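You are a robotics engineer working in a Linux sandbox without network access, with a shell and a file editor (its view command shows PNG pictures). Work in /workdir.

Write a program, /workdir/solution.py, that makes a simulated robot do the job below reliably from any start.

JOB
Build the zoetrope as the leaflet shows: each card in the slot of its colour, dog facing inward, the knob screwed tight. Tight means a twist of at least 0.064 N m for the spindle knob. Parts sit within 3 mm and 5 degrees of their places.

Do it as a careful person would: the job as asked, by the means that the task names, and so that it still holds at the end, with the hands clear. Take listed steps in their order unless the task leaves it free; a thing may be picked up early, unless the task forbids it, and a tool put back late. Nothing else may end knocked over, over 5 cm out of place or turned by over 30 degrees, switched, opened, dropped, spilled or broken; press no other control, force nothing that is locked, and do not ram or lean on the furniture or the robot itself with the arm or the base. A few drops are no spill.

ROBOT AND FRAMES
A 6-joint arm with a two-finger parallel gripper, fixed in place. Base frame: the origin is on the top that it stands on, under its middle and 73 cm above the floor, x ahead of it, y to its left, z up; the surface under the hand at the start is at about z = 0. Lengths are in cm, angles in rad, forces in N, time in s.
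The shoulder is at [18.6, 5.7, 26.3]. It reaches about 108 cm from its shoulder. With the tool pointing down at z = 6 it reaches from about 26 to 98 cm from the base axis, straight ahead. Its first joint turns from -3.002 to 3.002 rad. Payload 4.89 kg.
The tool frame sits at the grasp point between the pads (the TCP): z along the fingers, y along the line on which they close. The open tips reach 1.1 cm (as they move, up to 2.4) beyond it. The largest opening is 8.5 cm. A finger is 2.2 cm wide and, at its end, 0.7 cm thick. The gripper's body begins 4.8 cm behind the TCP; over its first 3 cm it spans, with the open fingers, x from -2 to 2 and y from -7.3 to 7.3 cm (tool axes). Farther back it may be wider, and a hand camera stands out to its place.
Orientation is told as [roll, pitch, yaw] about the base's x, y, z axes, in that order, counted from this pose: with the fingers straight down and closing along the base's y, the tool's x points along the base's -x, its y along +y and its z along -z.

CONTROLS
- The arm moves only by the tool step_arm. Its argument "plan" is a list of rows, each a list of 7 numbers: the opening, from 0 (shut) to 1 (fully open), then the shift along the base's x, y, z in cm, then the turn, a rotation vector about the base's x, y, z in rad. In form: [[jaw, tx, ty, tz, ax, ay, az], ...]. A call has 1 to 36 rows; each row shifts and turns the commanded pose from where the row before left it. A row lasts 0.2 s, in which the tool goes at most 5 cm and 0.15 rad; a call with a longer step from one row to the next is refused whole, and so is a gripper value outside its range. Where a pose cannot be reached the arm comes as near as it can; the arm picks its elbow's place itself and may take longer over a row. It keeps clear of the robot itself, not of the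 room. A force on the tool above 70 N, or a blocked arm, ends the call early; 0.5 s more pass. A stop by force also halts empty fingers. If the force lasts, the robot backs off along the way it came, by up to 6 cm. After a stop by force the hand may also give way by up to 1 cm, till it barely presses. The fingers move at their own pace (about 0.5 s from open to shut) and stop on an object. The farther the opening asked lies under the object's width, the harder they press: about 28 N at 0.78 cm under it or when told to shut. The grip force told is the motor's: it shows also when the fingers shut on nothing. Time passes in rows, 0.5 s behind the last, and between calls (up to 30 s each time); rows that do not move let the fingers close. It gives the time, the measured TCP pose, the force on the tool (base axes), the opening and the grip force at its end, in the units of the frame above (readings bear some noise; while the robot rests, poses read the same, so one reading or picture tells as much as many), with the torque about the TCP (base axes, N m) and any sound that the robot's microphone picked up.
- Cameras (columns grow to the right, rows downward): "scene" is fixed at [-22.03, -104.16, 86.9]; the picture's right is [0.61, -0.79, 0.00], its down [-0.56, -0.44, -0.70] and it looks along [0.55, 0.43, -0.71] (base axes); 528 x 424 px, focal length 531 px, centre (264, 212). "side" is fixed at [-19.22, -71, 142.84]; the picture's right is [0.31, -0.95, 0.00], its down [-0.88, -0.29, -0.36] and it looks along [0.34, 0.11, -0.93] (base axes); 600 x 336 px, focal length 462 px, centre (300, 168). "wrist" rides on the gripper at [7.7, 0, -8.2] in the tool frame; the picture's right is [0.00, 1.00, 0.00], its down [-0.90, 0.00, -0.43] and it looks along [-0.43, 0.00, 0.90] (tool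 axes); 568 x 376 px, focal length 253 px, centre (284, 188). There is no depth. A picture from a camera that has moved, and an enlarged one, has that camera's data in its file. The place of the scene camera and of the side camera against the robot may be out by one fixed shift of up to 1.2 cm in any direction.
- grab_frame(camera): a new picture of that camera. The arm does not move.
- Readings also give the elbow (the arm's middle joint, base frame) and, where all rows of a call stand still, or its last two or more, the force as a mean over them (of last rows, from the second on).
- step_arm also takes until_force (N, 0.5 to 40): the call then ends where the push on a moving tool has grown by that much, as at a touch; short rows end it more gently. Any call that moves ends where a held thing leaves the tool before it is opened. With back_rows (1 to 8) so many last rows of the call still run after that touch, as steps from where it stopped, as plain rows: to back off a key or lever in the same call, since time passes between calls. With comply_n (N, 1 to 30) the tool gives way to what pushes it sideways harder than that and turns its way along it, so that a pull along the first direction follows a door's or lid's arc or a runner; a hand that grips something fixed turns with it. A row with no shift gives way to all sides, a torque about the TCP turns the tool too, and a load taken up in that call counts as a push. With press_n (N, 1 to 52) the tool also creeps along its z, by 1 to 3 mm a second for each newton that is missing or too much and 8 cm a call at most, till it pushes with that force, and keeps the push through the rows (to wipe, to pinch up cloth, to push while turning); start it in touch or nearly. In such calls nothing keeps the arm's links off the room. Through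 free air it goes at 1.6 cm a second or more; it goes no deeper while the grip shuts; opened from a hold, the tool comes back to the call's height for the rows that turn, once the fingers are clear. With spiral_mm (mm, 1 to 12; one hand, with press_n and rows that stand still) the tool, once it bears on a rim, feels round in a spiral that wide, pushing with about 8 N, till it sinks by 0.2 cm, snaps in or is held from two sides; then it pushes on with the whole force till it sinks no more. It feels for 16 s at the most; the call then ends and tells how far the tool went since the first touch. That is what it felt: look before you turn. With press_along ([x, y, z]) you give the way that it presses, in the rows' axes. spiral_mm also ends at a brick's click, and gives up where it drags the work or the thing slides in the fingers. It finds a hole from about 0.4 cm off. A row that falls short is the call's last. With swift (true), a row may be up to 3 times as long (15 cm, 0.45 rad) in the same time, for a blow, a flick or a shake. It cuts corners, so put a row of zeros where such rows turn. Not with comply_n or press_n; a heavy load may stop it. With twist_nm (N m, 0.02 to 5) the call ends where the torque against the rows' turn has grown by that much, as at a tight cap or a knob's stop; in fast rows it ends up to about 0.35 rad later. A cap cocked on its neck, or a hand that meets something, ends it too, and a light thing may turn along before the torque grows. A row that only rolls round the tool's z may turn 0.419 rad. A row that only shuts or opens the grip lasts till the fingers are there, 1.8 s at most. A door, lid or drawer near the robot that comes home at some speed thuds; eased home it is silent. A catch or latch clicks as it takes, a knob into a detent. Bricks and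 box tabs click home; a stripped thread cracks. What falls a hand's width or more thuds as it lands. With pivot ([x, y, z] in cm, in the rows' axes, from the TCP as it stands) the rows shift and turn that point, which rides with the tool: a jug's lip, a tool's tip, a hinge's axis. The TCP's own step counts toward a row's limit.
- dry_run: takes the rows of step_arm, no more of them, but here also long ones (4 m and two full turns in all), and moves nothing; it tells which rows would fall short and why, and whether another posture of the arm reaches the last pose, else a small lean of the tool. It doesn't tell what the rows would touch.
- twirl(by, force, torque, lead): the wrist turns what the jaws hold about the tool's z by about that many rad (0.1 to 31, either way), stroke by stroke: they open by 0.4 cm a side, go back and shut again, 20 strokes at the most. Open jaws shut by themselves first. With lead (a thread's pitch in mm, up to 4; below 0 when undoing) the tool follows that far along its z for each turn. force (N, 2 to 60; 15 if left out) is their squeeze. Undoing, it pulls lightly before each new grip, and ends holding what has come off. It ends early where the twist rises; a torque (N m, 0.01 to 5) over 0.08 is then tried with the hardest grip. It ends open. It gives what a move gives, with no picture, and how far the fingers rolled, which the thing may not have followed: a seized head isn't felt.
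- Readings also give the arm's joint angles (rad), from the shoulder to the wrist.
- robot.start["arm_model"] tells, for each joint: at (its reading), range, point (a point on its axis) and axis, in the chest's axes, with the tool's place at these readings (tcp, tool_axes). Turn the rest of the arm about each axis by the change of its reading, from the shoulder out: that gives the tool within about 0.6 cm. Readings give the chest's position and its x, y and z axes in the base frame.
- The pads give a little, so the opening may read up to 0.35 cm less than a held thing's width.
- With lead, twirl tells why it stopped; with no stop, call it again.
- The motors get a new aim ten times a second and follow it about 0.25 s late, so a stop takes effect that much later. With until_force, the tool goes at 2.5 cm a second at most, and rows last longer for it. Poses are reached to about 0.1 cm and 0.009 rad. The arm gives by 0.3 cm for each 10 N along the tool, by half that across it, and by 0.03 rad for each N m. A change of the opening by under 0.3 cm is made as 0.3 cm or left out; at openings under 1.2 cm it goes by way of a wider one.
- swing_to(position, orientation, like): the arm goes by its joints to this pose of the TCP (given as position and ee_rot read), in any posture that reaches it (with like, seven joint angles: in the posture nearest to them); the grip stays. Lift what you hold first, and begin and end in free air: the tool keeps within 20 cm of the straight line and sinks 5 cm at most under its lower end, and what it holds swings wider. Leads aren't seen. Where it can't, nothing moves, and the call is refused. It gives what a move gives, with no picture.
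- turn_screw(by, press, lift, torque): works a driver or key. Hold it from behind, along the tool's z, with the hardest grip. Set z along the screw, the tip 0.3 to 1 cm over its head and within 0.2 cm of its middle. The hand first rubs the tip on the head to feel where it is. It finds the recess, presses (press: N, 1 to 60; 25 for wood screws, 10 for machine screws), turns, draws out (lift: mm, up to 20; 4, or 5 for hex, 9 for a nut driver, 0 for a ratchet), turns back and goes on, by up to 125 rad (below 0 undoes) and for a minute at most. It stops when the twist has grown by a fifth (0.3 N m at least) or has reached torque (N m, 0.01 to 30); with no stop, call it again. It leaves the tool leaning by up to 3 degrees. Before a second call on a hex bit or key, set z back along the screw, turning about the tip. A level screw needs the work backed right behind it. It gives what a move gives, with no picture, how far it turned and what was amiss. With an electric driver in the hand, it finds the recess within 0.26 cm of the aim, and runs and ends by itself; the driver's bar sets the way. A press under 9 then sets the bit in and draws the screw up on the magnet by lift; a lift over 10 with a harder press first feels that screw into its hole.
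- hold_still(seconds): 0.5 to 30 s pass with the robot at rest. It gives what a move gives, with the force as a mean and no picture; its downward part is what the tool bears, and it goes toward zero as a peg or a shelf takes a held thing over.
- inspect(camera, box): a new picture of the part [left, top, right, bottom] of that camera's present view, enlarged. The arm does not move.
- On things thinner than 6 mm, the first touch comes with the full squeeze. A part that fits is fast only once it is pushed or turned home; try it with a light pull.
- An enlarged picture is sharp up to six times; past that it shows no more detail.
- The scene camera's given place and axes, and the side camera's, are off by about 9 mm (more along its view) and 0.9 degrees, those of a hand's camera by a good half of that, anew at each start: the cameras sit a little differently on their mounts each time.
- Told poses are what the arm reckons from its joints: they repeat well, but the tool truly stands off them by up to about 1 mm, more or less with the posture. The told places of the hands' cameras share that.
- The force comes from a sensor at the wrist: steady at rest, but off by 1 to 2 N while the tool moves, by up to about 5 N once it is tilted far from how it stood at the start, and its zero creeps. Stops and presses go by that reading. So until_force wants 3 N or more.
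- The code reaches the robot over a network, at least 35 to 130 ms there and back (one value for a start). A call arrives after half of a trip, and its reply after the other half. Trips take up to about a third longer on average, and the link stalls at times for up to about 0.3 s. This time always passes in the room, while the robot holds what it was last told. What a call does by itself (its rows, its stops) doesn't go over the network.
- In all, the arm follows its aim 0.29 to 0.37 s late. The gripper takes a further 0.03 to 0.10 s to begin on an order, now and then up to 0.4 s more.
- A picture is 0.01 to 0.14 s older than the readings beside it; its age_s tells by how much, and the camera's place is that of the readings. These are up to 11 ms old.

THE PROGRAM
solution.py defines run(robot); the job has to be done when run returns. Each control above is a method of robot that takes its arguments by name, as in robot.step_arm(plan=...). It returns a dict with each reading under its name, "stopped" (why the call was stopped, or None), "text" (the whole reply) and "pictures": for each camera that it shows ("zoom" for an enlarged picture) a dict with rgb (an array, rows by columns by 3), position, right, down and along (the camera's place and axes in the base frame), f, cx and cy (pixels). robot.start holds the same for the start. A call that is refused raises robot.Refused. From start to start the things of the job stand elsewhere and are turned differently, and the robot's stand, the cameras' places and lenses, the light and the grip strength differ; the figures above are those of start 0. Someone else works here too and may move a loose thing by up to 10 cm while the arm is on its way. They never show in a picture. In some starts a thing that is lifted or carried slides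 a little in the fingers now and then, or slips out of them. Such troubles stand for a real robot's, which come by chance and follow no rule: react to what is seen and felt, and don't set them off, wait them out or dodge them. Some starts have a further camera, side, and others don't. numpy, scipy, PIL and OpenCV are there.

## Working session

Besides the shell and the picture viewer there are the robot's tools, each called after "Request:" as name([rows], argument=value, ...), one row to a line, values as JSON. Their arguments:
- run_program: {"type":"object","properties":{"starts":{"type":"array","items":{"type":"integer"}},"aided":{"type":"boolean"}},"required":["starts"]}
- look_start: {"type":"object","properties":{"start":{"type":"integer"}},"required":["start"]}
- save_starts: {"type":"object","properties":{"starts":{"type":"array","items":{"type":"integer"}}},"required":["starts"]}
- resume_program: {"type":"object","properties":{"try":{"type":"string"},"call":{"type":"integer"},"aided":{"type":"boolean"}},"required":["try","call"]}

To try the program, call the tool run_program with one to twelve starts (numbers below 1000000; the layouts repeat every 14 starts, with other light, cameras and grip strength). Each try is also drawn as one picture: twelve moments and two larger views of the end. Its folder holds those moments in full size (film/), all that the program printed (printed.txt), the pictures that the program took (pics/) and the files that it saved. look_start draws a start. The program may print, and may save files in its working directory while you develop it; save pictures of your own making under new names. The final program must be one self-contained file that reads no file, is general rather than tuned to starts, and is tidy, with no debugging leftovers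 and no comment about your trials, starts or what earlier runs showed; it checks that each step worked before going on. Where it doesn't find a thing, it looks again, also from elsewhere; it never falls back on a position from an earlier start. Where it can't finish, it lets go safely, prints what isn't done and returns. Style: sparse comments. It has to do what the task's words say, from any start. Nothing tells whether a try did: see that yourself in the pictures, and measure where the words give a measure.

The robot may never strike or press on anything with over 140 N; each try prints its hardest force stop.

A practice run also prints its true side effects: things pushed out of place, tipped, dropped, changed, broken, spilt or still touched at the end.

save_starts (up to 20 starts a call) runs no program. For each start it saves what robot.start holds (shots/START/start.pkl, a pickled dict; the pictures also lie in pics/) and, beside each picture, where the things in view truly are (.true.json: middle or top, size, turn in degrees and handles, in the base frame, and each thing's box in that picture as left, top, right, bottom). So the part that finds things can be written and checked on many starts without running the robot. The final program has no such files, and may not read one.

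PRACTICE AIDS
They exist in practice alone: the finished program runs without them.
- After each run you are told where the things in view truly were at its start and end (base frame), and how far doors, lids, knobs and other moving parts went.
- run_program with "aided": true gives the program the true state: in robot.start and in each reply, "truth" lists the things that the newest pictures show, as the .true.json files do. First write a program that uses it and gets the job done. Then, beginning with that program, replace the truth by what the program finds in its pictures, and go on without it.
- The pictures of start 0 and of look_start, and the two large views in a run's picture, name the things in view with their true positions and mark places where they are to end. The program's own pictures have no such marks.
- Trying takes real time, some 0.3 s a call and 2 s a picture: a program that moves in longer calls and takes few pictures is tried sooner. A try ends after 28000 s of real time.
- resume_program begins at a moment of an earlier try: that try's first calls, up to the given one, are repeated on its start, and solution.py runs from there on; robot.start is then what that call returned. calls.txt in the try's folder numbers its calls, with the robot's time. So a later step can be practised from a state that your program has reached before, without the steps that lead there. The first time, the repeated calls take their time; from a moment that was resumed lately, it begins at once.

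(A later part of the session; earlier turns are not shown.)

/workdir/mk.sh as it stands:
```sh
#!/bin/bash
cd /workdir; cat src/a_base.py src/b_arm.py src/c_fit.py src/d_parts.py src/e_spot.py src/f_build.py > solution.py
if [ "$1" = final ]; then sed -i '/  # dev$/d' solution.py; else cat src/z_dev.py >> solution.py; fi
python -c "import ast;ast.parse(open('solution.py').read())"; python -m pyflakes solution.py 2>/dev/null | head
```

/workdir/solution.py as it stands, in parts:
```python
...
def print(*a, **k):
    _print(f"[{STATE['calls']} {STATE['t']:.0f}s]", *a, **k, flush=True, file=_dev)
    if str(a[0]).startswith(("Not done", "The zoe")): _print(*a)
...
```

Request:
run_program(starts=[25,28,29,30,31,32], aided=true)

```text
start 25: the program ran to its end; ended at 1873 s after 1223 calls; force stops 0; side effects: none; picture: runs/060_start25/film.png
truly, at the start (base frame, cm): zoetrope foot middle [16.3, -49.6, 4.1], turned 99.0 degrees; picture card middle [37.2, -47.6, 5.5], turned -94.0 degrees; picture card middle [36.4, -69.8, 5.5], turned -97.0 degrees; picture card middle [42.7, -39.9, 5.5], turned -94.0 degrees; picture card middle [40.5, -78.4, 5.5], turned -97.0 degrees; picture card middle [37.7, -39.6, 5.5], turned -94.0 degrees; picture card middle [41.4, -70.4, 5.5], turned -97.0 degrees; picture card middle [35.5, -77.8, 5.5], turned -97.0 degrees; picture card middle [42.2, -47.9, 5.5], turned -94.0 degrees; slotted turntable middle [20.8, -98.5, 1.4], turned -175.0 degrees; rim ring middle [51.6, -21.9, 0.7], turned -132.0 degrees; bearing collar middle [23.2, -64.0, 0.9], turned -110.0 degrees; nylon washer middle [10.5, -72.1, 2.3], turned 85.0 degrees; nylon washer middle [10.0, -77.7, 2.3], turned 85.0 degrees; spindle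 knob middle [27.5, -37.4, 1.2], turned -151.0 degrees; peg block middle [10.2, -74.9, 1.3], turned -95.0 degrees
truly, at the end (base frame, cm): zoetrope foot middle [16.4, -49.6, 4.1], turned 96.0 degrees; picture card middle [16.6, -56.4, 8.6], turned -178.0 degrees; picture card middle [11.7, -54.5, 8.6], turned 137.0 degrees; picture card middle [9.6, -49.8, 8.6], turned 92.0 degrees; picture card middle [11.3, -45.0, 8.6], turned 47.0 degrees; picture card middle [16.1, -42.8, 8.6], turned 2.0 degrees; picture card middle [21.0, -44.7, 8.6], turned -43.0 degrees; picture card middle [23.1, -49.3, 8.6], turned -88.0 degrees; picture card middle [21.3, -54.2, 8.6], turned -133.0 degrees; slotted turntable middle [16.3, -49.6, 5.5], turned -178.0 degrees; rim ring middle [16.3, -49.7, 12.3], turned 150.0 degrees; bearing collar middle [16.4, -49.6, 2.9], turned -120.0 degrees; nylon washer middle [16.4, -49.7, 3.9], turned 85.0 degrees; nylon washer middle [16.4, -49.6, 7.0], turned 83.0 degrees; spindle knob middle [16.4, -49.6, 8.5], turned 11.0 degrees; peg block middle [10.2, -74.9, 1.3], turned -95.0 degrees
The zoetrope is built.

start 28: the program ran to its end; ended at 1132 s after 945 calls; force stops 0; side effects: none; picture: runs/060_start28/film.png
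truly, at the start (base frame, cm): zoetrope foot middle [30.5, -55.3, 4.1], turned 112.0 degrees; picture card middle [34.9, -38.5, 5.5], turned -89.0 degrees; picture card middle [39.6, -68.7, 5.5], turned -90.0 degrees; picture card middle [39.7, -30.4, 5.5], turned -89.0 degrees; picture card middle [44.6, -76.7, 5.5], turned -90.0 degrees; picture card middle [34.7, -30.5, 5.5], turned -89.0 degrees; picture card middle [44.6, -68.7, 5.5], turned -90.0 degrees; picture card middle [39.6, -76.7, 5.5], turned -90.0 degrees; picture card middle [39.9, -38.4, 5.5], turned -89.0 degrees; slotted turntable middle [37.5, -93.0, 1.4], turned 8.0 degrees; rim ring middle [33.5, -13.5, 0.7], turned 114.0 degrees; bearing collar middle [17.6, -33.8, 0.9], turned -31.0 degrees; nylon washer middle [24.6, -74.5, 2.3], turned 55.0 degrees; nylon washer middle [21.4, -79.1, 2.3], turned 55.0 degrees; spindle knob middle [42.9, -60.7, 1.2], turned -108.0 degrees; leaflet middle [58.1, -58.7, 13.3], turned -91.0 degrees
truly, at the end (base frame, cm): zoetrope foot middle [30.5, -55.4, 4.1], turned 112.0 degrees; picture card middle [34.9, -38.5, 5.5], turned -89.0 degrees; picture card middle [39.6, -68.7, 5.5], turned -90.0 degrees; picture card middle [39.7, -30.4, 5.5], turned -89.0 degrees; picture card middle [44.6, -76.7, 5.5], turned -90.0 degrees; picture card middle [34.7, -30.5, 5.5], turned -89.0 degrees; picture card middle [44.6, -68.7, 5.5], turned -90.0 degrees; picture card middle [39.6, -76.7, 5.5], turned -90.0 degrees; picture card middle [39.9, -38.4, 5.5], turned -89.0 degrees; slotted turntable middle [30.6, -55.4, 5.5], turned 9.0 degrees; rim ring middle [33.5, -13.5, 0.7], turned 114.0 degrees; nylon washer middle [30.6, -55.4, 7.1], turned 97.0 degrees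; spindle knob middle [36.7, -59.8, 1.7], turned -109.0 degrees; peg block middle [23.0, -76.8, 1.3], turned -125.0 degrees; card rack middle [42.1, -72.7, 1.5], turned -90.0 degrees
Not done: the knob, the red card, the orange card, the yellow card, the green card, the teal card, the blue card, the purple card, the pink card, the ring

start 29: the program ran to its end; ended at 2282 s after 1465 calls; force stops 0; side effects: none; picture: runs/060_start29/film.png
truly, at the start (base frame, cm): zoetrope foot middle [29.4, -48.2, 4.1], turned -11.0 degrees; picture card middle [24.7, -33.7, 5.5], turned -78.0 degrees; picture card middle [29.6, -64.4, 5.5], turned -77.0 degrees; picture card middle [27.9, -24.9, 5.5], turned -78.0 degrees; picture card middle [36.2, -71.0, 5.5], turned -77.0 degrees; picture card middle [23.0, -25.9, 5.5], turned -78.0 degrees; picture card middle [34.4, -63.2, 5.5], turned -77.0 degrees; picture card middle [31.4, -72.2, 5.5], turned -77.0 degrees; picture card middle [29.6, -32.7, 5.5], turned -78.0 degrees; slotted turntable middle [43.8, -89.9, 1.4], turned -118.0 degrees; rim ring middle [28.8, -7.1, 0.7], turned 178.0 degrees; bearing collar middle [45.5, -57.6, 0.9], turned -47.0 degrees; nylon washer middle [18.6, -66.2, 2.3], turned 102.0 degrees; nylon washer middle [19.8, -71.7, 2.3], turned 102.0 degrees; spindle knob middle [15.2, -59.5, 1.2], turned -63.0 degrees
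truly, at the end (base frame, cm): zoetrope foot middle [39.2, -47.2, 4.1], turned -15.0 degrees; picture card middle [46.0, -47.6, 8.6], turned -93.0 degrees; picture card middle [43.8, -52.3, 8.6], turned -138.0 degrees; picture card middle [38.8, -54.0, 8.6], turned 177.0 degrees; picture card middle [34.2, -51.7, 8.6], turned 132.0 degrees; picture card middle [32.5, -46.8, 8.6], turned 87.0 degrees; picture card middle [34.7, -42.1, 8.6], turned 42.0 degrees; picture card middle [33.6, -57.0, 1.7], turned 2.0 degrees; picture card middle [29.6, -32.6, 5.5], turned -78.0 degrees; slotted turntable middle [39.2, -47.2, 5.5], turned -93.0 degrees; rim ring middle [28.8, -7.1, 0.7], turned 178.0 degrees; bearing collar middle [39.2, -47.2, 2.9], turned -100.0 degrees; nylon washer middle [39.2, -47.2, 4.0], turned 125.0 degrees; nylon washer middle [39.2, -47.2, 7.0], turned 132.0 degrees; spindle knob middle [39.2, -47.2, 8.5], turned -48.0 degrees; card rack middle [32.9, -67.7, 1.5], turned -77.0 degrees
Not done: the purple card, the pink card, the ring

start 30: the program ran to its end; ended at 1644 s after 1116 calls; force stops 0; side effects: none; picture: runs/060_start30/film.png
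truly, at the start (base frame, cm): zoetrope foot middle [51.8, -19.1, 4.1], turned -39.0 degrees; picture card middle [49.6, -0.8, 5.5], turned -59.0 degrees; picture card middle [68.0, -24.5, 5.5], turned -39.0 degrees; picture card middle [49.8, 8.6, 5.5], turned -59.0 degrees; picture card middle [77.4, -25.7, 5.5], turned -39.0 degrees; picture card middle [45.5, 6.1, 5.5], turned -59.0 degrees; picture card middle [71.1, -20.6, 5.5], turned -39.0 degrees; picture card middle [74.2, -29.6, 5.5], turned -39.0 degrees; picture card middle [53.9, 1.8, 5.5], turned -59.0 degrees; slotted turntable middle [90.3, -39.2, 1.4], turned 166.0 degrees; rim ring middle [29.2, 17.0, 0.7], turned 136.0 degrees; bearing collar middle [57.4, -5.3, 0.9], turned -129.0 degrees; nylon washer middle [44.4, -35.2, 2.3], turned 154.0 degrees; nylon washer middle [49.4, -37.6, 2.3], turned 154.0 degrees; spindle knob middle [63.8, -13.0, 1.2], turned 37.0 degrees; card rack middle [49.7, 3.9, 1.5], turned -59.0 degrees
truly, at the end (base frame, cm): zoetrope foot middle [51.8, -19.2, 4.1], turned -42.0 degrees; picture card middle [48.2, -24.9, 8.6], turned 148.0 degrees; picture card middle [45.1, -20.6, 8.6], turned 103.0 degrees; picture card middle [46.1, -15.4, 8.6], turned 58.0 degrees; picture card middle [50.4, -12.5, 8.6], turned 13.0 degrees; picture card middle [55.4, -13.5, 8.6], turned -32.0 degrees; picture card middle [58.4, -17.6, 8.6], turned -77.0 degrees; picture card middle [57.5, -22.8, 8.6], turned -122.0 degrees; picture card middle [53.3, -25.8, 8.6], turned -167.0 degrees; slotted turntable middle [51.8, -19.1, 5.5], turned 148.0 degrees; rim ring middle [51.8, -19.1, 12.3], turned 96.0 degrees; bearing collar middle [51.9, -19.1, 2.9], turned 70.0 degrees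; nylon washer middle [51.8, -19.1, 3.9], turned 148.0 degrees; spindle knob middle [51.8, -19.2, 8.5], turned 15.0 degrees; peg block middle [46.9, -36.4, 1.3], turned -26.0 degrees; card rack middle [72.7, -25.1, 1.5], turned -39.0 degrees
The zoetrope is built.

start 31: the program ran to its end; ended at 2869 s after 1753 calls; force stops 0; side effects: none; picture: runs/060_start31/film.png
truly, at the start (base frame, cm): zoetrope foot middle [12.9, -57.1, 4.1], turned 100.0 degrees; picture card middle [32.7, -44.8, 5.5], turned -97.0 degrees; picture card middle [32.0, -72.7, 5.5], turned -77.0 degrees; picture card middle [38.6, -37.4, 5.5], turned -97.0 degrees; picture card middle [38.7, -79.3, 5.5], turned -77.0 degrees; picture card middle [33.6, -36.8, 5.5], turned -97.0 degrees; picture card middle [36.9, -71.5, 5.5], turned -77.0 degrees; picture card middle [33.8, -80.5, 5.5], turned -77.0 degrees; picture card middle [37.7, -45.4, 5.5], turned -97.0 degrees; slotted turntable middle [15.7, -91.9, 1.4], turned 37.0 degrees; rim ring middle [42.8, -17.2, 0.7], turned 55.0 degrees; bearing collar middle [32.7, -58.7, 0.9], turned -113.0 degrees; nylon washer middle [21.3, -69.5, 2.3], turned 75.0 degrees; nylon washer middle [19.8, -74.9, 2.3], turned 75.0 degrees; spindle knob middle [25.0, -38.0, 1.2], turned -55.0 degrees; peg block middle [20.6, -72.2, 1.3], turned -105.0 degrees
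truly, at the end (base frame, cm): zoetrope foot middle [12.9, -57.1, 4.1], turned 96.0 degrees; picture card middle [9.7, -51.2, 8.6], turned 28.0 degrees; picture card middle [14.8, -50.6, 8.6], turned -17.0 degrees; picture card middle [18.8, -53.9, 8.6], turned -62.0 degrees; picture card middle [19.4, -59.0, 8.6], turned -107.0 degrees; picture card middle [16.2, -63.1, 8.6], turned -152.0 degrees; picture card middle [11.0, -63.7, 8.6], turned 163.0 degrees; picture card middle [7.0, -60.4, 8.6], turned 118.0 degrees; picture card middle [6.4, -55.3, 8.6], turned 73.0 degrees; slotted turntable middle [12.9, -57.2, 5.5], turned 28.0 degrees; rim ring middle [13.0, -57.1, 12.4], turned 3.0 degrees; bearing collar middle [12.9, -57.1, 2.9], turned -156.0 degrees; nylon washer middle [12.9, -57.2, 3.9], turned 62.0 degrees; nylon washer middle [12.9, -57.1, 7.0], turned 57.0 degrees; spindle knob middle [12.9, -57.1, 8.5], turned 123.0 degrees; peg block middle [20.6, -72.2, 1.3], turned -105.0 degrees
The zoetrope is built.

start 32: the program ran to its end; ended at 1055 s after 747 calls; force stops 0; side effects: none; picture: runs/060_start32/film.png
truly, at the start (base frame, cm): zoetrope foot middle [56.7, -14.7, 4.1], turned -78.0 degrees; picture card middle [40.8, -1.5, 5.5], turned -21.0 degrees; picture card middle [71.3, -23.8, 5.5], turned -29.0 degrees; picture card middle [35.0, 6.0, 5.5], turned -21.0 degrees; picture card middle [80.7, -23.3, 5.5], turned -29.0 degrees; picture card middle [33.3, 1.3, 5.5], turned -21.0 degrees; picture card middle [73.7, -19.4, 5.5], turned -29.0 degrees; picture card middle [78.3, -27.7, 5.5], turned -29.0 degrees; picture card middle [42.5, 3.2, 5.5], turned -21.0 degrees; slotted turntable middle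 [89.4, -44.3, 1.4], turned -74.0 degrees; rim ring middle [23.7, 15.5, 0.7], turned 52.0 degrees; bearing collar middle [71.9, -11.2, 0.9], turned -49.0 degrees; nylon washer middle [56.8, -37.2, 2.3], turned 135.0 degrees; nylon washer middle [60.8, -41.1, 2.3], turned 135.0 degrees; spindle knob middle [50.0, 10.5, 1.2], turned 114.0 degrees; peg block middle [58.8, -39.2, 1.3], turned -45.0 degrees
truly, at the end (base frame, cm): zoetrope foot middle [56.7, -14.6, 4.1], turned -83.0 degrees; picture card middle [61.8, -10.0, 8.6], turned -49.0 degrees; picture card middle [63.5, -14.9, 8.5], turned -94.0 degrees; picture card middle [61.2, -19.6, 8.6], turned -139.0 degrees; picture card middle [65.6, -21.9, 1.9], turned -96.0 degrees; picture card middle [33.3, 1.4, 5.5], turned -20.0 degrees; picture card middle [73.7, -19.5, 5.5], turned -29.0 degrees; picture card middle [78.2, -27.7, 5.5], turned -29.0 degrees; picture card middle [42.6, 3.2, 5.5], turned -20.0 degrees; slotted turntable middle [56.6, -14.6, 5.5], turned -49.0 degrees; rim ring middle [23.7, 15.5, 0.7], turned 52.0 degrees; bearing collar middle [56.6, -14.6, 2.9], turned -130.0 degrees; nylon washer middle [56.6, -14.6, 4.0], turned 150.0 degrees; nylon washer middle [56.7, -14.5, 7.1], turned 178.0 degrees; spindle knob middle [56.7, -14.6, 8.5], turned -147.0 degrees; card rack middle [76.0, -23.6, 1.5], turned -29.0 degrees
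Not done: the green card, the teal card, the blue card, the purple card, the pink card, the ring
```

```bash
cd /workdir; grep -c leant runs/060_*/dev.txt | tr '\n' ' '; grep -c DROPPED runs/060_*/dev.txt | tr '\n' ' '; echo; P="DROPPED|fallen|Trouble|edge grip|clearing|guarded|Traceback"; echo == 28; grep -E "$P" runs/060_start28/dev.txt | awk '/DROPPED knob/{f=1} f' | cut -c1-130 | head -14; echo == 29; grep -E "$P" runs/060_start29/dev.txt | awk '/DROPPED purple/{f=1} f'| cut -c1-130 | head -16; echo == 32; grep -E "$P" runs/060_start32/dev.txt | awk '/DROPPED green/{f=1} f'| cut -c1-130 | head -16
```

```text
runs/060_start25/dev.txt:0 runs/060_start28/dev.txt:0 runs/060_start29/dev.txt:0 runs/060_start30/dev.txt:0 runs/060_start31/dev.txt:0 runs/060_start32/dev.txt:0 runs/060_start25/dev.txt:4 runs/060_start28/dev.txt:1 runs/060_start29/dev.txt:4 runs/060_start30/dev.txt:4 runs/060_start31/dev.txt:4 runs/060_start32/dev.txt:3 
== 28
[395 460s] DROPPED knob from [ 42.88 -60.78   0.  ] at [ 37.38 -58.47  15.78]
[395 460s] Trouble with the knob: it slipped out of the fingers
[483 567s] Trouble with the knob: the knob is nowhere to be seen
[622 734s] Trouble with the knob: the knob is nowhere to be seen
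[686 812s] Trouble with the knob: the knob is nowhere to be seen
[750 891s] Trouble with the knob: the knob is nowhere to be seen
[814 970s] Trouble with the knob: the knob is nowhere to be seen
[878 1049s] Trouble with the knob: the knob is nowhere to be seen
[942 1128s] Trouble with the knob: the knob is nowhere to be seen
== 29
[1309 2025s] DROPPED purple card from [ 31.34 -72.17   1.6 ] at [ 33.71 -64.56  24.01]
[1309 2025s] Trouble with the purple card: it slipped out of the fingers
[1324 2044s]    fallen (array([ 33.58, -56.98,   1.58]), array([-0.  , -0.92, -0.4 ]))
[1325 2044s]    edge grip [ 33.64 -58.35   3.89] [ 0.02 -0.4  -0.92] [-0.   -1.57  1.72]
[1326 2044s]    clearing [ 15.81 -40.93   0.15] [-0. -1.  0.] (-1.5707963267948968, array([-0.,  0.]))
[1335 2061s] Trouble with the purple card: the fingers met something on the way to the purple card
[1349 2085s]    fallen (array([ 33.59, -57.03,   1.69]), array([ 0.  ,  0.91, -0.4 ]))
[1350 2085s]    edge grip [ 33.59 -57.04   3.4 ] [ 0.02 -0.4  -0.91] [0.   1.57 3.2 ]
[1351 2085s]    clearing [ 15.81 -40.93   0.15] [ 0.  1. -0.] (-1.5707963267948968, array([-0., -0.]))
[1353 2094s] Trouble with the purple card: the hand met something on its way down
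[1367 2118s]    fallen (array([ 33.57, -57.01,   1.7 ]), array([-0.  ,  0.92, -0.4 ]))
[1368 2118s]    edge grip [ 33.52 -55.73   2.85] [ 0.02 -0.4  -0.92] [0.   1.57 4.6 ]
[1369 2118s]    clearing [ 15.81 -40.93   0.15] [0. 1. 0.] (-1.5707963267948966, array([-0.,  0.]))
[1371 2126s] Trouble with the purple card: the hand met something on its way down
[1385 2150s]    fallen (array([ 33.58, -57.03,   1.68]), array([ 0.  ,  0.91, -0.41]))
[1386 2150s]    edge grip [ 33.48 -54.4    2.38] [ 0.02 -0.41 -0.91] [0.   1.71 6.02]
== 32
[590 802s] DROPPED green card from [ 80.64 -23.34   1.74] at [ 71.53 -20.03  24.18]
[590 802s] Trouble with the green card: it slipped out of the fingers
[605 821s]    fallen (array([ 65.61, -21.86,   1.84]), array([-0.  , -0.9 , -0.43]))
[606 821s]    edge grip [ 66.91 -21.98   4.19] [ 0.42 -0.04 -0.9 ] [ 0.   -1.57  1.72]
[607 821s]    clearing [ 43.9  -25.69   0.15] [-0. -1. -0.] (-1.047197551196598, array([-0., -0.]))
[614 841s] Trouble with the green card: the fingers met something on the way to the green card
[627 857s]    fallen (array([ 65.64, -21.87,   1.78]), array([-0.  ,  0.91, -0.42]))
[628 857s]    edge grip [ 65.62 -21.87   3.49] [ 0.41 -0.04 -0.91] [-0.    1.57  3.2 ]
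[629 857s]    clearing [ 43.9  -25.69   0.15] [-0.  1.  0.] (-1.0471975511965976, array([-0.,  0.]))
[632 872s] Trouble with the green card: the hand met something on its way down
[645 888s]    fallen (array([ 65.63, -21.89,   1.79]), array([ 0.  , -0.91, -0.41]))
[646 888s]    edge grip [ 64.35 -21.77   2.93] [ 0.41 -0.04 -0.91] [-0.   -1.57  4.6 ]
[647 888s]    clearing [ 43.9  -25.69   0.15] [-0. -1. -0.] (-1.047197551196598, array([ 0., -0.]))
[650 903s] Trouble with the green card: the hand met something on its way down
[663 918s]    fallen (array([ 65.61, -21.9 ,   1.77]), array([ 0.  , -0.9 , -0.43]))
[664 918s]    edge grip [ 62.98 -21.68   2.38] [ 0.43 -0.04 -0.9 ] [ 0.   -1.69  6.03]
```

```bash
cd /workdir; ./mk.sh final; wc -l solution.py; awk 'length>120{print FILENAME": "FNR": "length}' solution.py; grep -nE "# dev|open\(|pickle|truth|print\(" solution.py | cut -c1-140; python - <<'E'
import ast,re,collections
s=open('solution.py').read(); t=ast.parse(s)
names=[n.name for n in ast.walk(t) if isinstance(n,(ast.FunctionDef,ast.ClassDef))]
for n in t.body:
    if isinstance(n,ast.Assign):
        names+=[x.id for tt in n.targets for x in ast.walk(tt) if isinstance(x,ast.Name)]
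print('unused:',[n for n in set(names) if len(re.findall(r'\b'+n+r'\b',s))<2])
import builtins,symtable
def walk(tab):
    for sym in tab.get_symbols():
        if sym.is_global() and sym.is_referenced(): yield sym.get_name()
    for c in tab.get_children(): yield from walk(c)
ns={}; exec(compile(t,'s','exec'),ns)
print('undefined:',{n for n in walk(symtable.symtable(s,'s','exec')) if n not in ns and not hasattr(builtins,n)})
E
grep -n "#" solution.py | cut -c1-100; cp solution.py final_v3.py; rm -rf /tmp/src_v3; cp -r src /tmp/src_v3
```

```text
1912 solution.py
1524:            print(f"  while putting back: {trouble}")
1648:            print(f"  the {part.name} stopped {self.underside() - seat:.1f} cm above its seat")
1838:            print(f"  the {card.name} stopped {self.underside() - place.at[2]:.1f} cm above its seat")
1884:                    print(f"Trouble with {name}: {trouble}")
1889:                print(f"Trouble with {name}: {trouble}")
1903:                print("Not done:", ", ".join(name for name, *_ in steps[done:]))
1906:            print("The zoetrope is built.")
unused: ['__mul__']
undefined: {'colour', 'size', 'a'}
604:# ln(red / green) and ln(blue / green) of the eight card colours, then of the other materials
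1116:    # Moving about
1185:    # Finding things
1372:    # Taking and holding
1530:    # Fallen parts
1609:    # The spindle
1723:    # Cards
1854:    # Ring
```

Request:
run_program(starts=[124,125,126,127,128,129,130,131,132,133,134,135])

```text
start 124: the program ran to its end; ended at 1022 s after 739 calls; force stops 0; side effects: none; picture: runs/061_start124/film.png
truly, at the start (base frame, cm): zoetrope foot middle [50.8, -31.4, 4.1], turned -49.0 degrees; picture card middle [44.1, -14.5, 5.5], turned -14.0 degrees; picture card middle [67.8, -25.0, 5.5], turned -50.0 degrees; picture card middle [37.6, -7.7, 5.5], turned -14.0 degrees; picture card middle [76.8, -27.8, 5.5], turned -50.0 degrees; picture card middle [36.3, -12.5, 5.5], turned -14.0 degrees; picture card middle [71.7, -21.7, 5.5], turned -50.0 degrees; picture card middle [73.0, -31.1, 5.5], turned -50.0 degrees; picture card middle [45.3, -9.7, 5.5], turned -14.0 degrees; slotted turntable middle [94.5, -46.1, 1.4], turned 64.0 degrees; rim ring middle [25.9, 7.9, 0.7], turned -79.0 degrees; bearing collar middle [34.9, -26.9, 0.9], turned -1.0 degrees; nylon washer middle [65.4, -38.7, 2.3], turned 127.0 degrees; nylon washer middle [68.8, -43.1, 2.3], turned 127.0 degrees; spindle knob middle [50.9, -5.3, 1.2], turned 123.0 degrees; card rack middle [40.8, -11.1, 1.5], turned -14.0 degrees
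truly, at the end (base frame, cm): zoetrope foot middle [50.8, -31.3, 4.1], turned -53.0 degrees; picture card middle [46.0, -26.6, 8.6], turned 45.0 degrees; picture card middle [50.8, -24.6, 8.6], turned 0.0 degrees; picture card middle [55.7, -26.5, 8.6], turned -45.0 degrees; picture card middle [57.7, -31.3, 8.6], turned -90.0 degrees; picture card middle [55.7, -36.1, 8.6], turned -135.0 degrees; picture card middle [50.9, -38.2, 8.6], turned -180.0 degrees; picture card middle [46.1, -36.2, 8.6], turned 135.0 degrees; picture card middle [44.0, -31.5, 8.6], turned 90.0 degrees; slotted turntable middle [50.9, -31.4, 5.5], turned 45.0 degrees; rim ring middle [50.8, -31.4, 12.3], turned -175.0 degrees; bearing collar middle [50.8, -31.4, 2.9], turned 16.0 degrees; nylon washer middle [50.9, -31.3, 3.9], turned 117.0 degrees; nylon washer middle [50.9, -31.4, 7.0], turned 119.0 degrees; spindle knob middle [50.8, -31.3, 8.5], turned -40.0 degrees; peg block middle [67.1, -40.9, 1.3], turned -53.0 degrees
The zoetrope is built.

start 125: the program ran to its end; ended at 1115 s after 847 calls; force stops 0; side effects: none; picture: runs/061_start125/film.png
truly, at the start (base frame, cm): zoetrope foot middle [64.4, -28.7, 4.1], turned -179.0 degrees; picture card middle [59.7, -10.0, 5.5], turned -50.0 degrees; picture card middle [80.8, -33.6, 5.5], turned -51.0 degrees; picture card middle [58.4, -0.6, 5.5], turned -50.0 degrees; picture card middle [89.7, -36.7, 5.5], turned -51.0 degrees; picture card middle [54.6, -3.8, 5.5], turned -50.0 degrees; picture card middle [84.7, -30.5, 5.5], turned -51.0 degrees; picture card middle [85.8, -39.8, 5.5], turned -51.0 degrees; picture card middle [63.5, -6.8, 5.5], turned -50.0 degrees; slotted turntable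 middle [96.4, -51.4, 1.4], turned -137.0 degrees; rim ring middle [44.0, 10.4, 0.7], turned -41.0 degrees; bearing collar middle [57.5, -18.8, 0.9], turned -140.0 degrees; nylon washer middle [71.3, -44.1, 2.3], turned 105.0 degrees; nylon washer middle [72.7, -49.5, 2.3], turned 105.0 degrees; spindle knob middle [74.1, -17.4, 1.2], turned 41.0 degrees; peg block middle [72.0, -46.8, 1.3], turned -75.0 degrees
truly, at the end (base frame, cm): zoetrope foot middle [64.4, -28.7, 4.1], turned 178.0 degrees; picture card middle [70.4, -31.8, 8.6], turned -117.0 degrees; picture card middle [66.5, -35.2, 8.6], turned -162.0 degrees; picture card middle [61.3, -34.7, 8.6], turned 153.0 degrees; picture card middle [57.9, -30.8, 8.6], turned 108.0 degrees; picture card middle [58.3, -25.7, 8.6], turned 63.0 degrees; picture card middle [62.2, -22.3, 8.6], turned 18.0 degrees; picture card middle [67.5, -22.6, 8.6], turned -27.0 degrees; picture card middle [70.8, -26.6, 8.6], turned -72.0 degrees; slotted turntable middle [64.3, -28.7, 5.5], turned -117.0 degrees; rim ring middle [64.3, -28.8, 12.4], turned -64.0 degrees; nylon washer middle [64.4, -28.8, 3.9], turned 123.0 degrees; nylon washer middle [64.3, -28.7, 7.0], turned 142.0 degrees; spindle knob middle [64.4, -28.7, 8.5], turned 123.0 degrees; peg block middle [72.0, -46.8, 1.3], turned -75.0 degrees; card rack middle [85.2, -35.1, 1.5], turned -52.0 degrees
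  the teal card stopped 0.9 cm above its seat
The zoetrope is built.

start 126: the program ran to its end; ended at 1120 s after 760 calls; force stops 0; side effects: none; picture: runs/061_start126/film.png
truly, at the start (base frame, cm): zoetrope foot middle [30.5, -55.3, 4.1], turned 112.0 degrees; picture card middle [34.9, -38.5, 5.5], turned -89.0 degrees; picture card middle [39.6, -68.7, 5.5], turned -90.0 degrees; picture card middle [39.7, -30.4, 5.5], turned -89.0 degrees; picture card middle [44.6, -76.7, 5.5], turned -90.0 degrees; picture card middle [34.7, -30.5, 5.5], turned -89.0 degrees; picture card middle [44.6, -68.7, 5.5], turned -90.0 degrees; picture card middle [39.6, -76.7, 5.5], turned -90.0 degrees; picture card middle [39.9, -38.4, 5.5], turned -89.0 degrees; slotted turntable middle [37.5, -93.0, 1.4], turned 8.0 degrees; rim ring middle [33.5, -13.5, 0.7], turned 114.0 degrees; bearing collar middle [17.6, -33.8, 0.9], turned -31.0 degrees; nylon washer middle [24.6, -74.5, 2.3], turned 55.0 degrees; nylon washer middle [21.4, -79.1, 2.3], turned 55.0 degrees; spindle knob middle [42.9, -60.7, 1.2], turned -108.0 degrees; peg block middle [23.0, -76.8, 1.3], turned -125.0 degrees
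truly, at the end (base frame, cm): zoetrope foot middle [30.5, -55.4, 4.1], turned 108.0 degrees; picture card middle [29.8, -48.7, 8.6], turned 6.0 degrees; picture card middle [34.7, -50.2, 8.6], turned -39.0 degrees; picture card middle [37.2, -54.8, 8.6], turned -84.0 degrees; picture card middle [35.8, -59.7, 8.6], turned -129.0 degrees; picture card middle [31.2, -62.2, 8.6], turned -174.0 degrees; picture card middle [26.2, -60.8, 8.6], turned 141.0 degrees; picture card middle [23.7, -56.2, 8.6], turned 96.0 degrees; picture card middle [25.1, -51.2, 8.6], turned 51.0 degrees; slotted turntable middle [30.5, -55.5, 5.5], turned 6.0 degrees; rim ring middle [30.5, -55.5, 12.4], turned 95.0 degrees; bearing collar middle [30.5, -55.5, 2.9], turned -14.0 degrees; spindle knob middle [30.5, -55.4, 8.5], turned 25.0 degrees; card rack middle [42.0, -72.7, 1.5], turned -90.0 degrees; leaflet middle [58.1, -58.7, 13.3], turned -91.0 degrees; peg block middle [23.0, -76.8, 1.3], turned -125.0 degrees
The zoetrope is built.

start 127: the program ran to its end; ended at 1056 s after 804 calls; force stops 0; side effects: none; picture: runs/061_start127/film.png
truly, at the start (base frame, cm): zoetrope foot middle [29.4, -48.2, 4.1], turned -11.0 degrees; picture card middle [24.7, -33.7, 5.5], turned -78.0 degrees; picture card middle [29.5, -64.4, 5.5], turned -77.0 degrees; picture card middle [27.9, -24.9, 5.5], turned -78.0 degrees; picture card middle [36.2, -71.1, 5.5], turned -77.0 degrees; picture card middle [23.0, -25.9, 5.5], turned -78.0 degrees; picture card middle [34.4, -63.3, 5.5], turned -77.0 degrees; picture card middle [31.3, -72.2, 5.5], turned -77.0 degrees; picture card middle [29.6, -32.7, 5.5], turned -78.0 degrees; slotted turntable middle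 [43.7, -89.9, 1.4], turned -118.0 degrees; rim ring middle [28.8, -7.1, 0.7], turned 178.0 degrees; bearing collar middle [45.5, -57.6, 0.9], turned -47.0 degrees; nylon washer middle [18.6, -66.2, 2.3], turned 102.0 degrees; nylon washer middle [19.7, -71.7, 2.3], turned 102.0 degrees; spindle knob middle [15.2, -59.5, 1.2], turned -63.0 degrees; card rack middle [26.3, -29.3, 1.5], turned -78.0 degrees
truly, at the end (base frame, cm): zoetrope foot middle [29.4, -48.2, 4.1], turned -15.0 degrees; picture card middle [35.8, -50.5, 8.6], turned -110.0 degrees; picture card middle [32.2, -54.3, 8.6], turned -155.0 degrees; picture card middle [27.1, -54.5, 8.6], turned 160.0 degrees; picture card middle [23.2, -51.0, 8.6], turned 115.0 degrees; picture card middle [23.1, -45.9, 8.6], turned 70.0 degrees; picture card middle [26.5, -42.0, 8.6], turned 25.0 degrees; picture card middle [31.7, -41.8, 8.6], turned -20.0 degrees; picture card middle [35.6, -45.3, 8.6], turned -65.0 degrees; slotted turntable middle [29.4, -48.2, 5.5], turned -110.0 degrees; rim ring middle [29.4, -48.1, 12.3], turned -140.0 degrees; bearing collar middle [29.4, -48.2, 2.9], turned -105.0 degrees; nylon washer middle [29.4, -48.2, 3.9], turned 109.0 degrees; nylon washer middle [29.4, -48.2, 7.0], turned 108.0 degrees; spindle knob middle [29.4, -48.2, 8.5], turned 95.0 degrees; card rack middle [32.8, -67.7, 1.5], turned -78.0 degrees
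Trouble with the orange card: it slipped out of the fingers
The zoetrope is built.

start 128: the program ran to its end; ended at 1201 s after 818 calls; force stops 0; side effects: none; picture: runs/061_start128/film.png
truly, at the start (base frame, cm): zoetrope foot middle [51.8, -19.1, 4.1], turned -39.0 degrees; picture card middle [49.6, -0.8, 5.5], turned -59.0 degrees; picture card middle [68.0, -24.5, 5.5], turned -39.0 degrees; picture card middle [49.8, 8.6, 5.5], turned -59.0 degrees; picture card middle [77.4, -25.7, 5.5], turned -39.0 degrees; picture card middle [45.5, 6.1, 5.5], turned -59.0 degrees; picture card middle [71.1, -20.6, 5.5], turned -39.0 degrees; picture card middle [74.2, -29.6, 5.5], turned -39.0 degrees; picture card middle [53.9, 1.8, 5.5], turned -59.0 degrees; slotted turntable middle [90.3, -39.2, 1.4], turned 166.0 degrees; rim ring middle [29.2, 17.0, 0.7], turned 136.0 degrees; bearing collar middle [57.4, -5.3, 0.9], turned -129.0 degrees; nylon washer middle [44.4, -35.2, 2.3], turned 154.0 degrees; nylon washer middle [49.4, -37.6, 2.3], turned 154.0 degrees; spindle knob middle [63.8, -13.0, 1.2], turned 37.0 degrees; peg block middle [46.9, -36.4, 1.3], turned -26.0 degrees
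truly, at the end (base frame, cm): zoetrope foot middle [51.8, -19.1, 4.1], turned -40.0 degrees; picture card middle [49.4, -25.5, 8.6], turned 160.0 degrees; picture card middle [45.6, -21.9, 8.6], turned 115.0 degrees; picture card middle [45.4, -16.8, 8.6], turned 70.0 degrees; picture card middle [49.0, -13.0, 8.6], turned 25.0 degrees; picture card middle [54.1, -12.8, 8.6], turned -20.0 degrees; picture card middle [58.0, -16.2, 8.6], turned -65.0 degrees; picture card middle [58.2, -21.5, 8.6], turned -110.0 degrees; picture card middle [54.6, -25.3, 8.6], turned -155.0 degrees; slotted turntable middle [51.8, -19.1, 5.5], turned 160.0 degrees; rim ring middle [51.7, -19.0, 12.4], turned 112.0 degrees; bearing collar middle [51.8, -19.1, 2.9], turned 72.0 degrees; nylon washer middle [51.8, -19.1, 3.9], turned 166.0 degrees; nylon washer middle [51.8, -19.1, 7.0], turned 163.0 degrees; spindle knob middle [51.8, -19.1, 8.5], turned 137.0 degrees; peg block middle [46.9, -36.4, 1.3], turned -26.0 degrees
Trouble with the turntable: the fingers met something on the way to the turntable
  the orange card stopped 0.9 cm above its seat
The zoetrope is built.

start 129: the program ran to its end; ended at 1007 s after 722 calls; force stops 0; side effects: none; picture: runs/061_start129/film.png
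truly, at the start (base frame, cm): zoetrope foot middle [12.9, -57.1, 4.1], turned 100.0 degrees; picture card middle [32.7, -44.8, 5.5], turned -97.0 degrees; picture card middle [32.0, -72.7, 5.5], turned -77.0 degrees; picture card middle [38.6, -37.4, 5.5], turned -97.0 degrees; picture card middle [38.7, -79.3, 5.5], turned -77.0 degrees; picture card middle [33.6, -36.8, 5.5], turned -97.0 degrees; picture card middle [36.9, -71.5, 5.5], turned -77.0 degrees; picture card middle [33.8, -80.5, 5.5], turned -77.0 degrees; picture card middle [37.7, -45.4, 5.5], turned -97.0 degrees; slotted turntable middle [15.7, -91.9, 1.4], turned 37.0 degrees; rim ring middle [42.8, -17.2, 0.7], turned 55.0 degrees; bearing collar middle [32.7, -58.7, 0.9], turned -113.0 degrees; nylon washer middle [21.3, -69.5, 2.3], turned 75.0 degrees; nylon washer middle [19.8, -74.9, 2.3], turned 75.0 degrees; spindle knob middle [25.0, -38.0, 1.2], turned -55.0 degrees; peg block middle [20.6, -72.2, 1.3], turned -105.0 degrees
truly, at the end (base frame, cm): zoetrope foot middle [12.9, -57.1, 4.1], turned 96.0 degrees; picture card middle [9.7, -51.1, 8.6], turned 28.0 degrees; picture card middle [14.9, -50.6, 8.6], turned -17.0 degrees; picture card middle [18.8, -53.9, 8.6], turned -62.0 degrees; picture card middle [19.3, -59.1, 8.6], turned -107.0 degrees; picture card middle [16.2, -63.0, 8.6], turned -152.0 degrees; picture card middle [11.0, -63.6, 8.6], turned 163.0 degrees; picture card middle [6.9, -60.3, 8.6], turned 118.0 degrees; picture card middle [6.3, -55.1, 8.6], turned 73.0 degrees; slotted turntable middle [12.9, -57.1, 5.5], turned 28.0 degrees; rim ring middle [12.9, -57.1, 12.4], turned 4.0 degrees; spindle knob middle [12.9, -57.1, 8.5], turned 24.0 degrees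; peg block middle [20.6, -72.2, 1.3], turned -105.0 degrees; card rack middle [35.4, -76.0, 1.5], turned -77.0 degrees; card rack middle [35.7, -41.1, 1.5], turned -96.0 degrees
The zoetrope is built.

start 130: the program ran to its end; ended at 1036 s after 736 calls; force stops 0; side effects: none; picture: runs/061_start130/film.png
truly, at the start (base frame, cm): zoetrope foot middle [56.7, -14.7, 4.1], turned -78.0 degrees; picture card middle [40.8, -1.5, 5.5], turned -21.0 degrees; picture card middle [71.3, -23.8, 5.5], turned -29.0 degrees; picture card middle [35.0, 6.0, 5.5], turned -21.0 degrees; picture card middle [80.7, -23.3, 5.5], turned -29.0 degrees; picture card middle [33.3, 1.3, 5.5], turned -21.0 degrees; picture card middle [73.7, -19.4, 5.5], turned -29.0 degrees; picture card middle [78.3, -27.7, 5.5], turned -29.0 degrees; picture card middle [42.5, 3.2, 5.5], turned -21.0 degrees; slotted turntable middle [89.4, -44.3, 1.4], turned -74.0 degrees; rim ring middle [23.7, 15.5, 0.7], turned 52.0 degrees; bearing collar middle [71.9, -11.2, 0.9], turned -49.0 degrees; nylon washer middle [56.8, -37.2, 2.3], turned 135.0 degrees; nylon washer middle [60.8, -41.1, 2.3], turned 135.0 degrees; spindle knob middle [50.0, 10.5, 1.2], turned 114.0 degrees; card rack middle [37.9, 2.2, 1.5], turned -21.0 degrees
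truly, at the end (base frame, cm): zoetrope foot middle [56.7, -14.7, 4.1], turned -79.0 degrees; picture card middle [62.2, -10.7, 8.6], turned -55.0 degrees; picture card middle [63.4, -15.8, 8.6], turned -100.0 degrees; picture card middle [60.6, -20.2, 8.6], turned -145.0 degrees; picture card middle [55.5, -21.4, 8.6], turned 170.0 degrees; picture card middle [51.1, -18.7, 8.6], turned 125.0 degrees; picture card middle [49.9, -13.6, 8.6], turned 80.0 degrees; picture card middle [52.7, -9.2, 8.6], turned 35.0 degrees; picture card middle [57.8, -8.0, 8.6], turned -10.0 degrees; slotted turntable middle [56.7, -14.7, 5.5], turned -55.0 degrees; rim ring middle [56.6, -14.6, 12.3], turned 67.0 degrees; bearing collar middle [56.7, -14.7, 2.9], turned -125.0 degrees; nylon washer middle [56.7, -14.7, 3.9], turned 151.0 degrees; nylon washer middle [56.7, -14.7, 7.0], turned 151.0 degrees; spindle knob middle [56.7, -14.7, 8.5], turned -143.0 degrees; card rack middle [76.0, -23.5, 1.5], turned -29.0 degrees
The zoetrope is built.

start 131: the program ran to its end; ended at 1096 s after 747 calls; force stops 0; side effects: none; picture: runs/061_start131/film.png
truly, at the start (base frame, cm): zoetrope foot middle [16.0, -54.8, 4.1], turned -55.0 degrees; picture card middle [29.3, -42.8, 5.5], turned -93.0 degrees; picture card middle [29.9, -70.2, 5.5], turned -93.0 degrees; picture card middle [34.7, -35.1, 5.5], turned -93.0 degrees; picture card middle [34.5, -78.4, 5.5], turned -93.0 degrees; picture card middle [29.7, -34.8, 5.5], turned -93.0 degrees; picture card middle [34.8, -70.4, 5.5], turned -93.0 degrees; picture card middle [29.5, -78.2, 5.5], turned -93.0 degrees; picture card middle [34.3, -43.1, 5.5], turned -93.0 degrees; slotted turntable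 middle [14.7, -96.6, 1.4], turned -53.0 degrees; rim ring middle [31.8, -17.6, 0.7], turned -143.0 degrees; bearing collar middle [31.0, -62.7, 0.9], turned 107.0 degrees; nylon washer middle [21.4, -72.4, 2.3], turned 93.0 degrees; nylon washer middle [21.7, -78.0, 2.3], turned 93.0 degrees; spindle knob middle [31.7, -53.6, 1.2], turned -14.0 degrees
truly, at the end (base frame, cm): zoetrope foot middle [15.9, -54.8, 4.1], turned -59.0 degrees; picture card middle [21.7, -51.3, 8.6], turned -59.0 degrees; picture card middle [22.5, -56.4, 8.6], turned -104.0 degrees; picture card middle [19.5, -60.6, 8.6], turned -149.0 degrees; picture card middle [14.3, -61.4, 8.6], turned 166.0 degrees; picture card middle [10.2, -58.4, 8.6], turned 121.0 degrees; picture card middle [9.3, -53.2, 8.6], turned 76.0 degrees; picture card middle [12.4, -49.0, 8.6], turned 31.0 degrees; picture card middle [17.6, -48.2, 8.6], turned -14.0 degrees; slotted turntable middle [15.9, -54.8, 5.5], turned -59.0 degrees; rim ring middle [15.9, -54.9, 12.3], turned -176.0 degrees; bearing collar middle [15.9, -54.8, 2.9], turned 89.0 degrees; nylon washer middle [15.9, -54.8, 3.9], turned 59.0 degrees; nylon washer middle [15.9, -54.8, 7.0], turned 34.0 degrees; spindle knob middle [15.9, -54.8, 8.5], turned 81.0 degrees; peg block middle [21.5, -75.2, 1.3], turned -87.0 degrees
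The zoetrope is built.

start 132: the program ran to its end; ended at 1035 s after 739 calls; force stops 0; side effects: none; picture: runs/061_start132/film.png
truly, at the start (base frame, cm): zoetrope foot middle [31.0, -61.8, 4.1], turned -16.0 degrees; picture card middle [25.0, -40.2, 5.5], turned -106.0 degrees; picture card middle [34.5, -76.5, 5.5], turned -93.0 degrees; picture card middle [32.1, -33.9, 5.5], turned -106.0 degrees; picture card middle [39.0, -84.8, 5.5], turned -93.0 degrees; picture card middle [27.3, -32.5, 5.5], turned -106.0 degrees; picture card middle [39.5, -76.8, 5.5], turned -93.0 degrees; picture card middle [34.0, -84.5, 5.5], turned -93.0 degrees; picture card middle [29.8, -41.6, 5.5], turned -106.0 degrees; slotted turntable middle [16.8, -96.1, 1.4], turned 114.0 degrees; rim ring middle [45.2, -24.8, 0.7], turned -87.0 degrees; bearing collar middle [16.2, -57.8, 0.9], turned -48.0 degrees; nylon washer middle [15.9, -73.8, 2.3], turned 96.0 degrees; nylon washer middle [16.4, -79.4, 2.3], turned 96.0 degrees; spindle knob middle [11.2, -50.8, 1.2], turned 149.0 degrees
truly, at the end (base frame, cm): zoetrope foot middle [31.0, -61.9, 4.1], turned -21.0 degrees; picture card middle [25.2, -65.4, 8.6], turned 122.0 degrees; picture card middle [24.4, -60.2, 8.6], turned 77.0 degrees; picture card middle [27.4, -56.0, 8.6], turned 32.0 degrees; picture card middle [32.5, -55.2, 8.6], turned -13.0 degrees; picture card middle [36.7, -58.2, 8.6], turned -58.0 degrees; picture card middle [37.7, -63.4, 8.6], turned -103.0 degrees; picture card middle [34.6, -67.6, 8.6], turned -148.0 degrees; picture card middle [29.4, -68.5, 8.6], turned 167.0 degrees; slotted turntable middle [31.0, -61.8, 5.5], turned 122.0 degrees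; rim ring middle [31.0, -61.9, 12.4], turned -120.0 degrees; bearing collar middle [31.0, -61.9, 2.9], turned -40.0 degrees; nylon washer middle [31.0, -61.9, 3.9], turned 104.0 degrees; nylon washer middle [31.0, -61.8, 7.0], turned 104.0 degrees; spindle knob middle [31.0, -61.9, 8.5], turned -49.0 degrees; leaflet middle [54.2, -69.8, 13.3], turned -86.0 degrees
The zoetrope is built.

start 133: the program ran to its end; ended at 1066 s after 773 calls; force stops 0; side effects: none; picture: runs/061_start133/film.png
truly, at the start (base frame, cm): zoetrope foot middle [57.0, -30.3, 4.1], turned 54.0 degrees; picture card middle [54.7, -13.7, 5.5], turned -46.0 degrees; picture card middle [76.4, -33.3, 5.5], turned -43.0 degrees; picture card middle [52.7, -4.5, 5.5], turned -46.0 degrees; picture card middle [85.6, -35.1, 5.5], turned -43.0 degrees; picture card middle [49.2, -8.0, 5.5], turned -46.0 degrees; picture card middle [79.8, -29.6, 5.5], turned -43.0 degrees; picture card middle [82.2, -38.7, 5.5], turned -43.0 degrees; picture card middle [58.3, -10.2, 5.5], turned -46.0 degrees; slotted turntable middle [92.6, -53.9, 1.4], turned -22.0 degrees; rim ring middle [43.9, 16.7, 0.7], turned 167.0 degrees; bearing collar middle [47.7, -15.3, 0.9], turned -8.0 degrees; nylon washer middle [64.9, -39.7, 2.3], turned 116.0 degrees; nylon washer middle [67.4, -44.7, 2.3], turned 116.0 degrees; spindle knob middle [32.6, -14.2, 1.2], turned 13.0 degrees; card rack middle [53.7, -9.1, 1.5], turned -46.0 degrees
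truly, at the end (base frame, cm): zoetrope foot middle [57.0, -30.2, 4.1], turned 52.0 degrees; picture card middle [60.6, -24.5, 8.6], turned -32.0 degrees; picture card middle [63.6, -28.8, 8.6], turned -77.0 degrees; picture card middle [62.8, -33.9, 8.6], turned -122.0 degrees; picture card middle [58.5, -36.9, 8.6], turned -167.0 degrees; picture card middle [53.4, -36.0, 8.6], turned 148.0 degrees; picture card middle [50.3, -31.8, 8.6], turned 103.0 degrees; picture card middle [51.3, -26.6, 8.6], turned 58.0 degrees; picture card middle [55.5, -23.6, 8.6], turned 13.0 degrees; slotted turntable middle [57.0, -30.2, 5.5], turned -32.0 degrees; rim ring middle [57.0, -30.3, 12.3], turned 108.0 degrees; bearing collar middle [57.0, -30.2, 2.9], turned -99.0 degrees; nylon washer middle [57.0, -30.3, 3.9], turned 137.0 degrees; nylon washer middle [57.0, -30.2, 7.0], turned 112.0 degrees; spindle knob middle [57.0, -30.2, 8.5], turned 167.0 degrees; peg block middle [66.1, -42.2, 1.3], turned -64.0 degrees
The zoetrope is built.

start 134: the program ran to its end; ended at 1769 s after 1262 calls; force stops 0; side effects: none; picture: runs/061_start134/film.png
truly, at the start (base frame, cm): zoetrope foot middle [11.7, -62.2, 4.1], turned -109.0 degrees; picture card middle [29.5, -45.3, 5.5], turned -92.0 degrees; picture card middle [32.4, -73.0, 5.5], turned -122.0 degrees; picture card middle [34.8, -37.5, 5.5], turned -92.0 degrees; picture card middle [32.5, -82.4, 5.5], turned -122.0 degrees; picture card middle [29.8, -37.3, 5.5], turned -92.0 degrees; picture card middle [36.7, -75.6, 5.5], turned -122.0 degrees; picture card middle [28.2, -79.8, 5.5], turned -122.0 degrees; picture card middle [34.5, -45.5, 5.5], turned -92.0 degrees; slotted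 turntable middle [22.8, -99.3, 1.4], turned -124.0 degrees; rim ring middle [36.5, -19.6, 0.7], turned 9.0 degrees; bearing collar middle [3.9, -41.8, 0.9], turned 28.0 degrees; nylon washer middle [11.8, -77.7, 2.3], turned 85.0 degrees; nylon washer middle [11.3, -83.3, 2.3], turned 85.0 degrees; spindle knob middle [23.6, -61.1, 1.2], turned 88.0 degrees
truly, at the end (base frame, cm): zoetrope foot middle [11.3, -62.2, 4.1], turned -114.0 degrees; picture card middle [15.9, -67.1, 8.6], turned -136.0 degrees; picture card middle [11.1, -69.0, 8.6], turned 179.0 degrees; picture card middle [6.4, -66.9, 8.6], turned 134.0 degrees; picture card middle [4.4, -62.1, 8.6], turned 89.0 degrees; picture card middle [6.5, -57.3, 8.6], turned 44.0 degrees; picture card middle [11.4, -55.4, 8.6], turned -1.0 degrees; picture card middle [16.2, -57.5, 8.6], turned -46.0 degrees; picture card middle [18.0, -62.4, 8.6], turned -91.0 degrees; slotted turntable middle [11.3, -62.2, 5.5], turned -136.0 degrees; rim ring middle [11.1, -62.1, 12.4], turned -59.0 degrees; bearing collar middle [11.3, -62.2, 2.9], turned -31.0 degrees; nylon washer middle [11.3, -62.2, 3.9], turned 101.0 degrees; nylon washer middle [11.3, -62.2, 7.0], turned 103.0 degrees; spindle knob middle [11.3, -62.2, 8.5], turned 153.0 degrees; peg block middle [11.5, -80.5, 1.3], turned -95.0 degrees
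Trouble with the collar: the collar is not to be made out from close by
Trouble with the collar: the collar is not to be made out from close by
Trouble with the collar: the collar is not to be made out from close by
Trouble with the knob: the fingers met something on the way to the knob
The zoetrope is built.

start 135: the program ran to its end; ended at 1153 s after 803 calls; force stops 0; side effects: none; picture: runs/061_start135/film.png
truly, at the start (base frame, cm): zoetrope foot middle [18.7, -50.2, 4.1], turned 157.0 degrees; picture card middle [24.3, -33.6, 5.5], turned -91.0 degrees; picture card middle [33.0, -65.3, 5.5], turned -92.0 degrees; picture card middle [29.4, -25.8, 5.5], turned -91.0 degrees; picture card middle [37.8, -73.4, 5.5], turned -92.0 degrees; picture card middle [24.4, -25.6, 5.5], turned -91.0 degrees; picture card middle [38.0, -65.4, 5.5], turned -92.0 degrees; picture card middle [32.8, -73.3, 5.5], turned -92.0 degrees; picture card middle [29.3, -33.8, 5.5], turned -91.0 degrees; slotted turntable middle [10.5, -91.0, 1.4], turned 47.0 degrees; rim ring middle [10.8, -29.1, 0.7], turned 3.0 degrees; bearing collar middle [21.5, -64.3, 0.9], turned 163.0 degrees; nylon washer middle [13.4, -62.7, 2.3], turned 95.0 degrees; nylon washer middle [13.9, -68.2, 2.3], turned 95.0 degrees; spindle knob middle [37.4, -24.8, 1.2], turned -60.0 degrees
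truly, at the end (base frame, cm): zoetrope foot middle [18.7, -50.2, 4.1], turned 154.0 degrees; picture card middle [24.7, -53.6, 8.6], turned -119.0 degrees; picture card middle [20.6, -56.8, 8.6], turned -164.0 degrees; picture card middle [15.5, -56.2, 8.6], turned 151.0 degrees; picture card middle [12.2, -52.1, 8.6], turned 106.0 degrees; picture card middle [12.8, -46.9, 8.6], turned 61.0 degrees; picture card middle [16.9, -43.7, 8.6], turned 16.0 degrees; picture card middle [22.1, -44.3, 8.6], turned -29.0 degrees; picture card middle [25.3, -48.4, 8.6], turned -74.0 degrees; slotted turntable middle [18.8, -50.2, 5.5], turned -119.0 degrees; rim ring middle [18.7, -50.3, 12.3], turned -57.0 degrees; bearing collar middle [18.7, -50.2, 2.9], turned -156.0 degrees; nylon washer middle [18.7, -50.2, 3.9], turned 80.0 degrees; nylon washer middle [18.8, -50.2, 7.0], turned 76.0 degrees; spindle knob middle [18.7, -50.2, 8.5], turned 81.0 degrees; peg block middle [13.6, -65.4, 1.3], turned -85.0 degrees
Trouble with the knob: the jaws shut to 0.0 cm, which is not the knob
  the teal card stopped 0.9 cm above its seat
The zoetrope is built.
```

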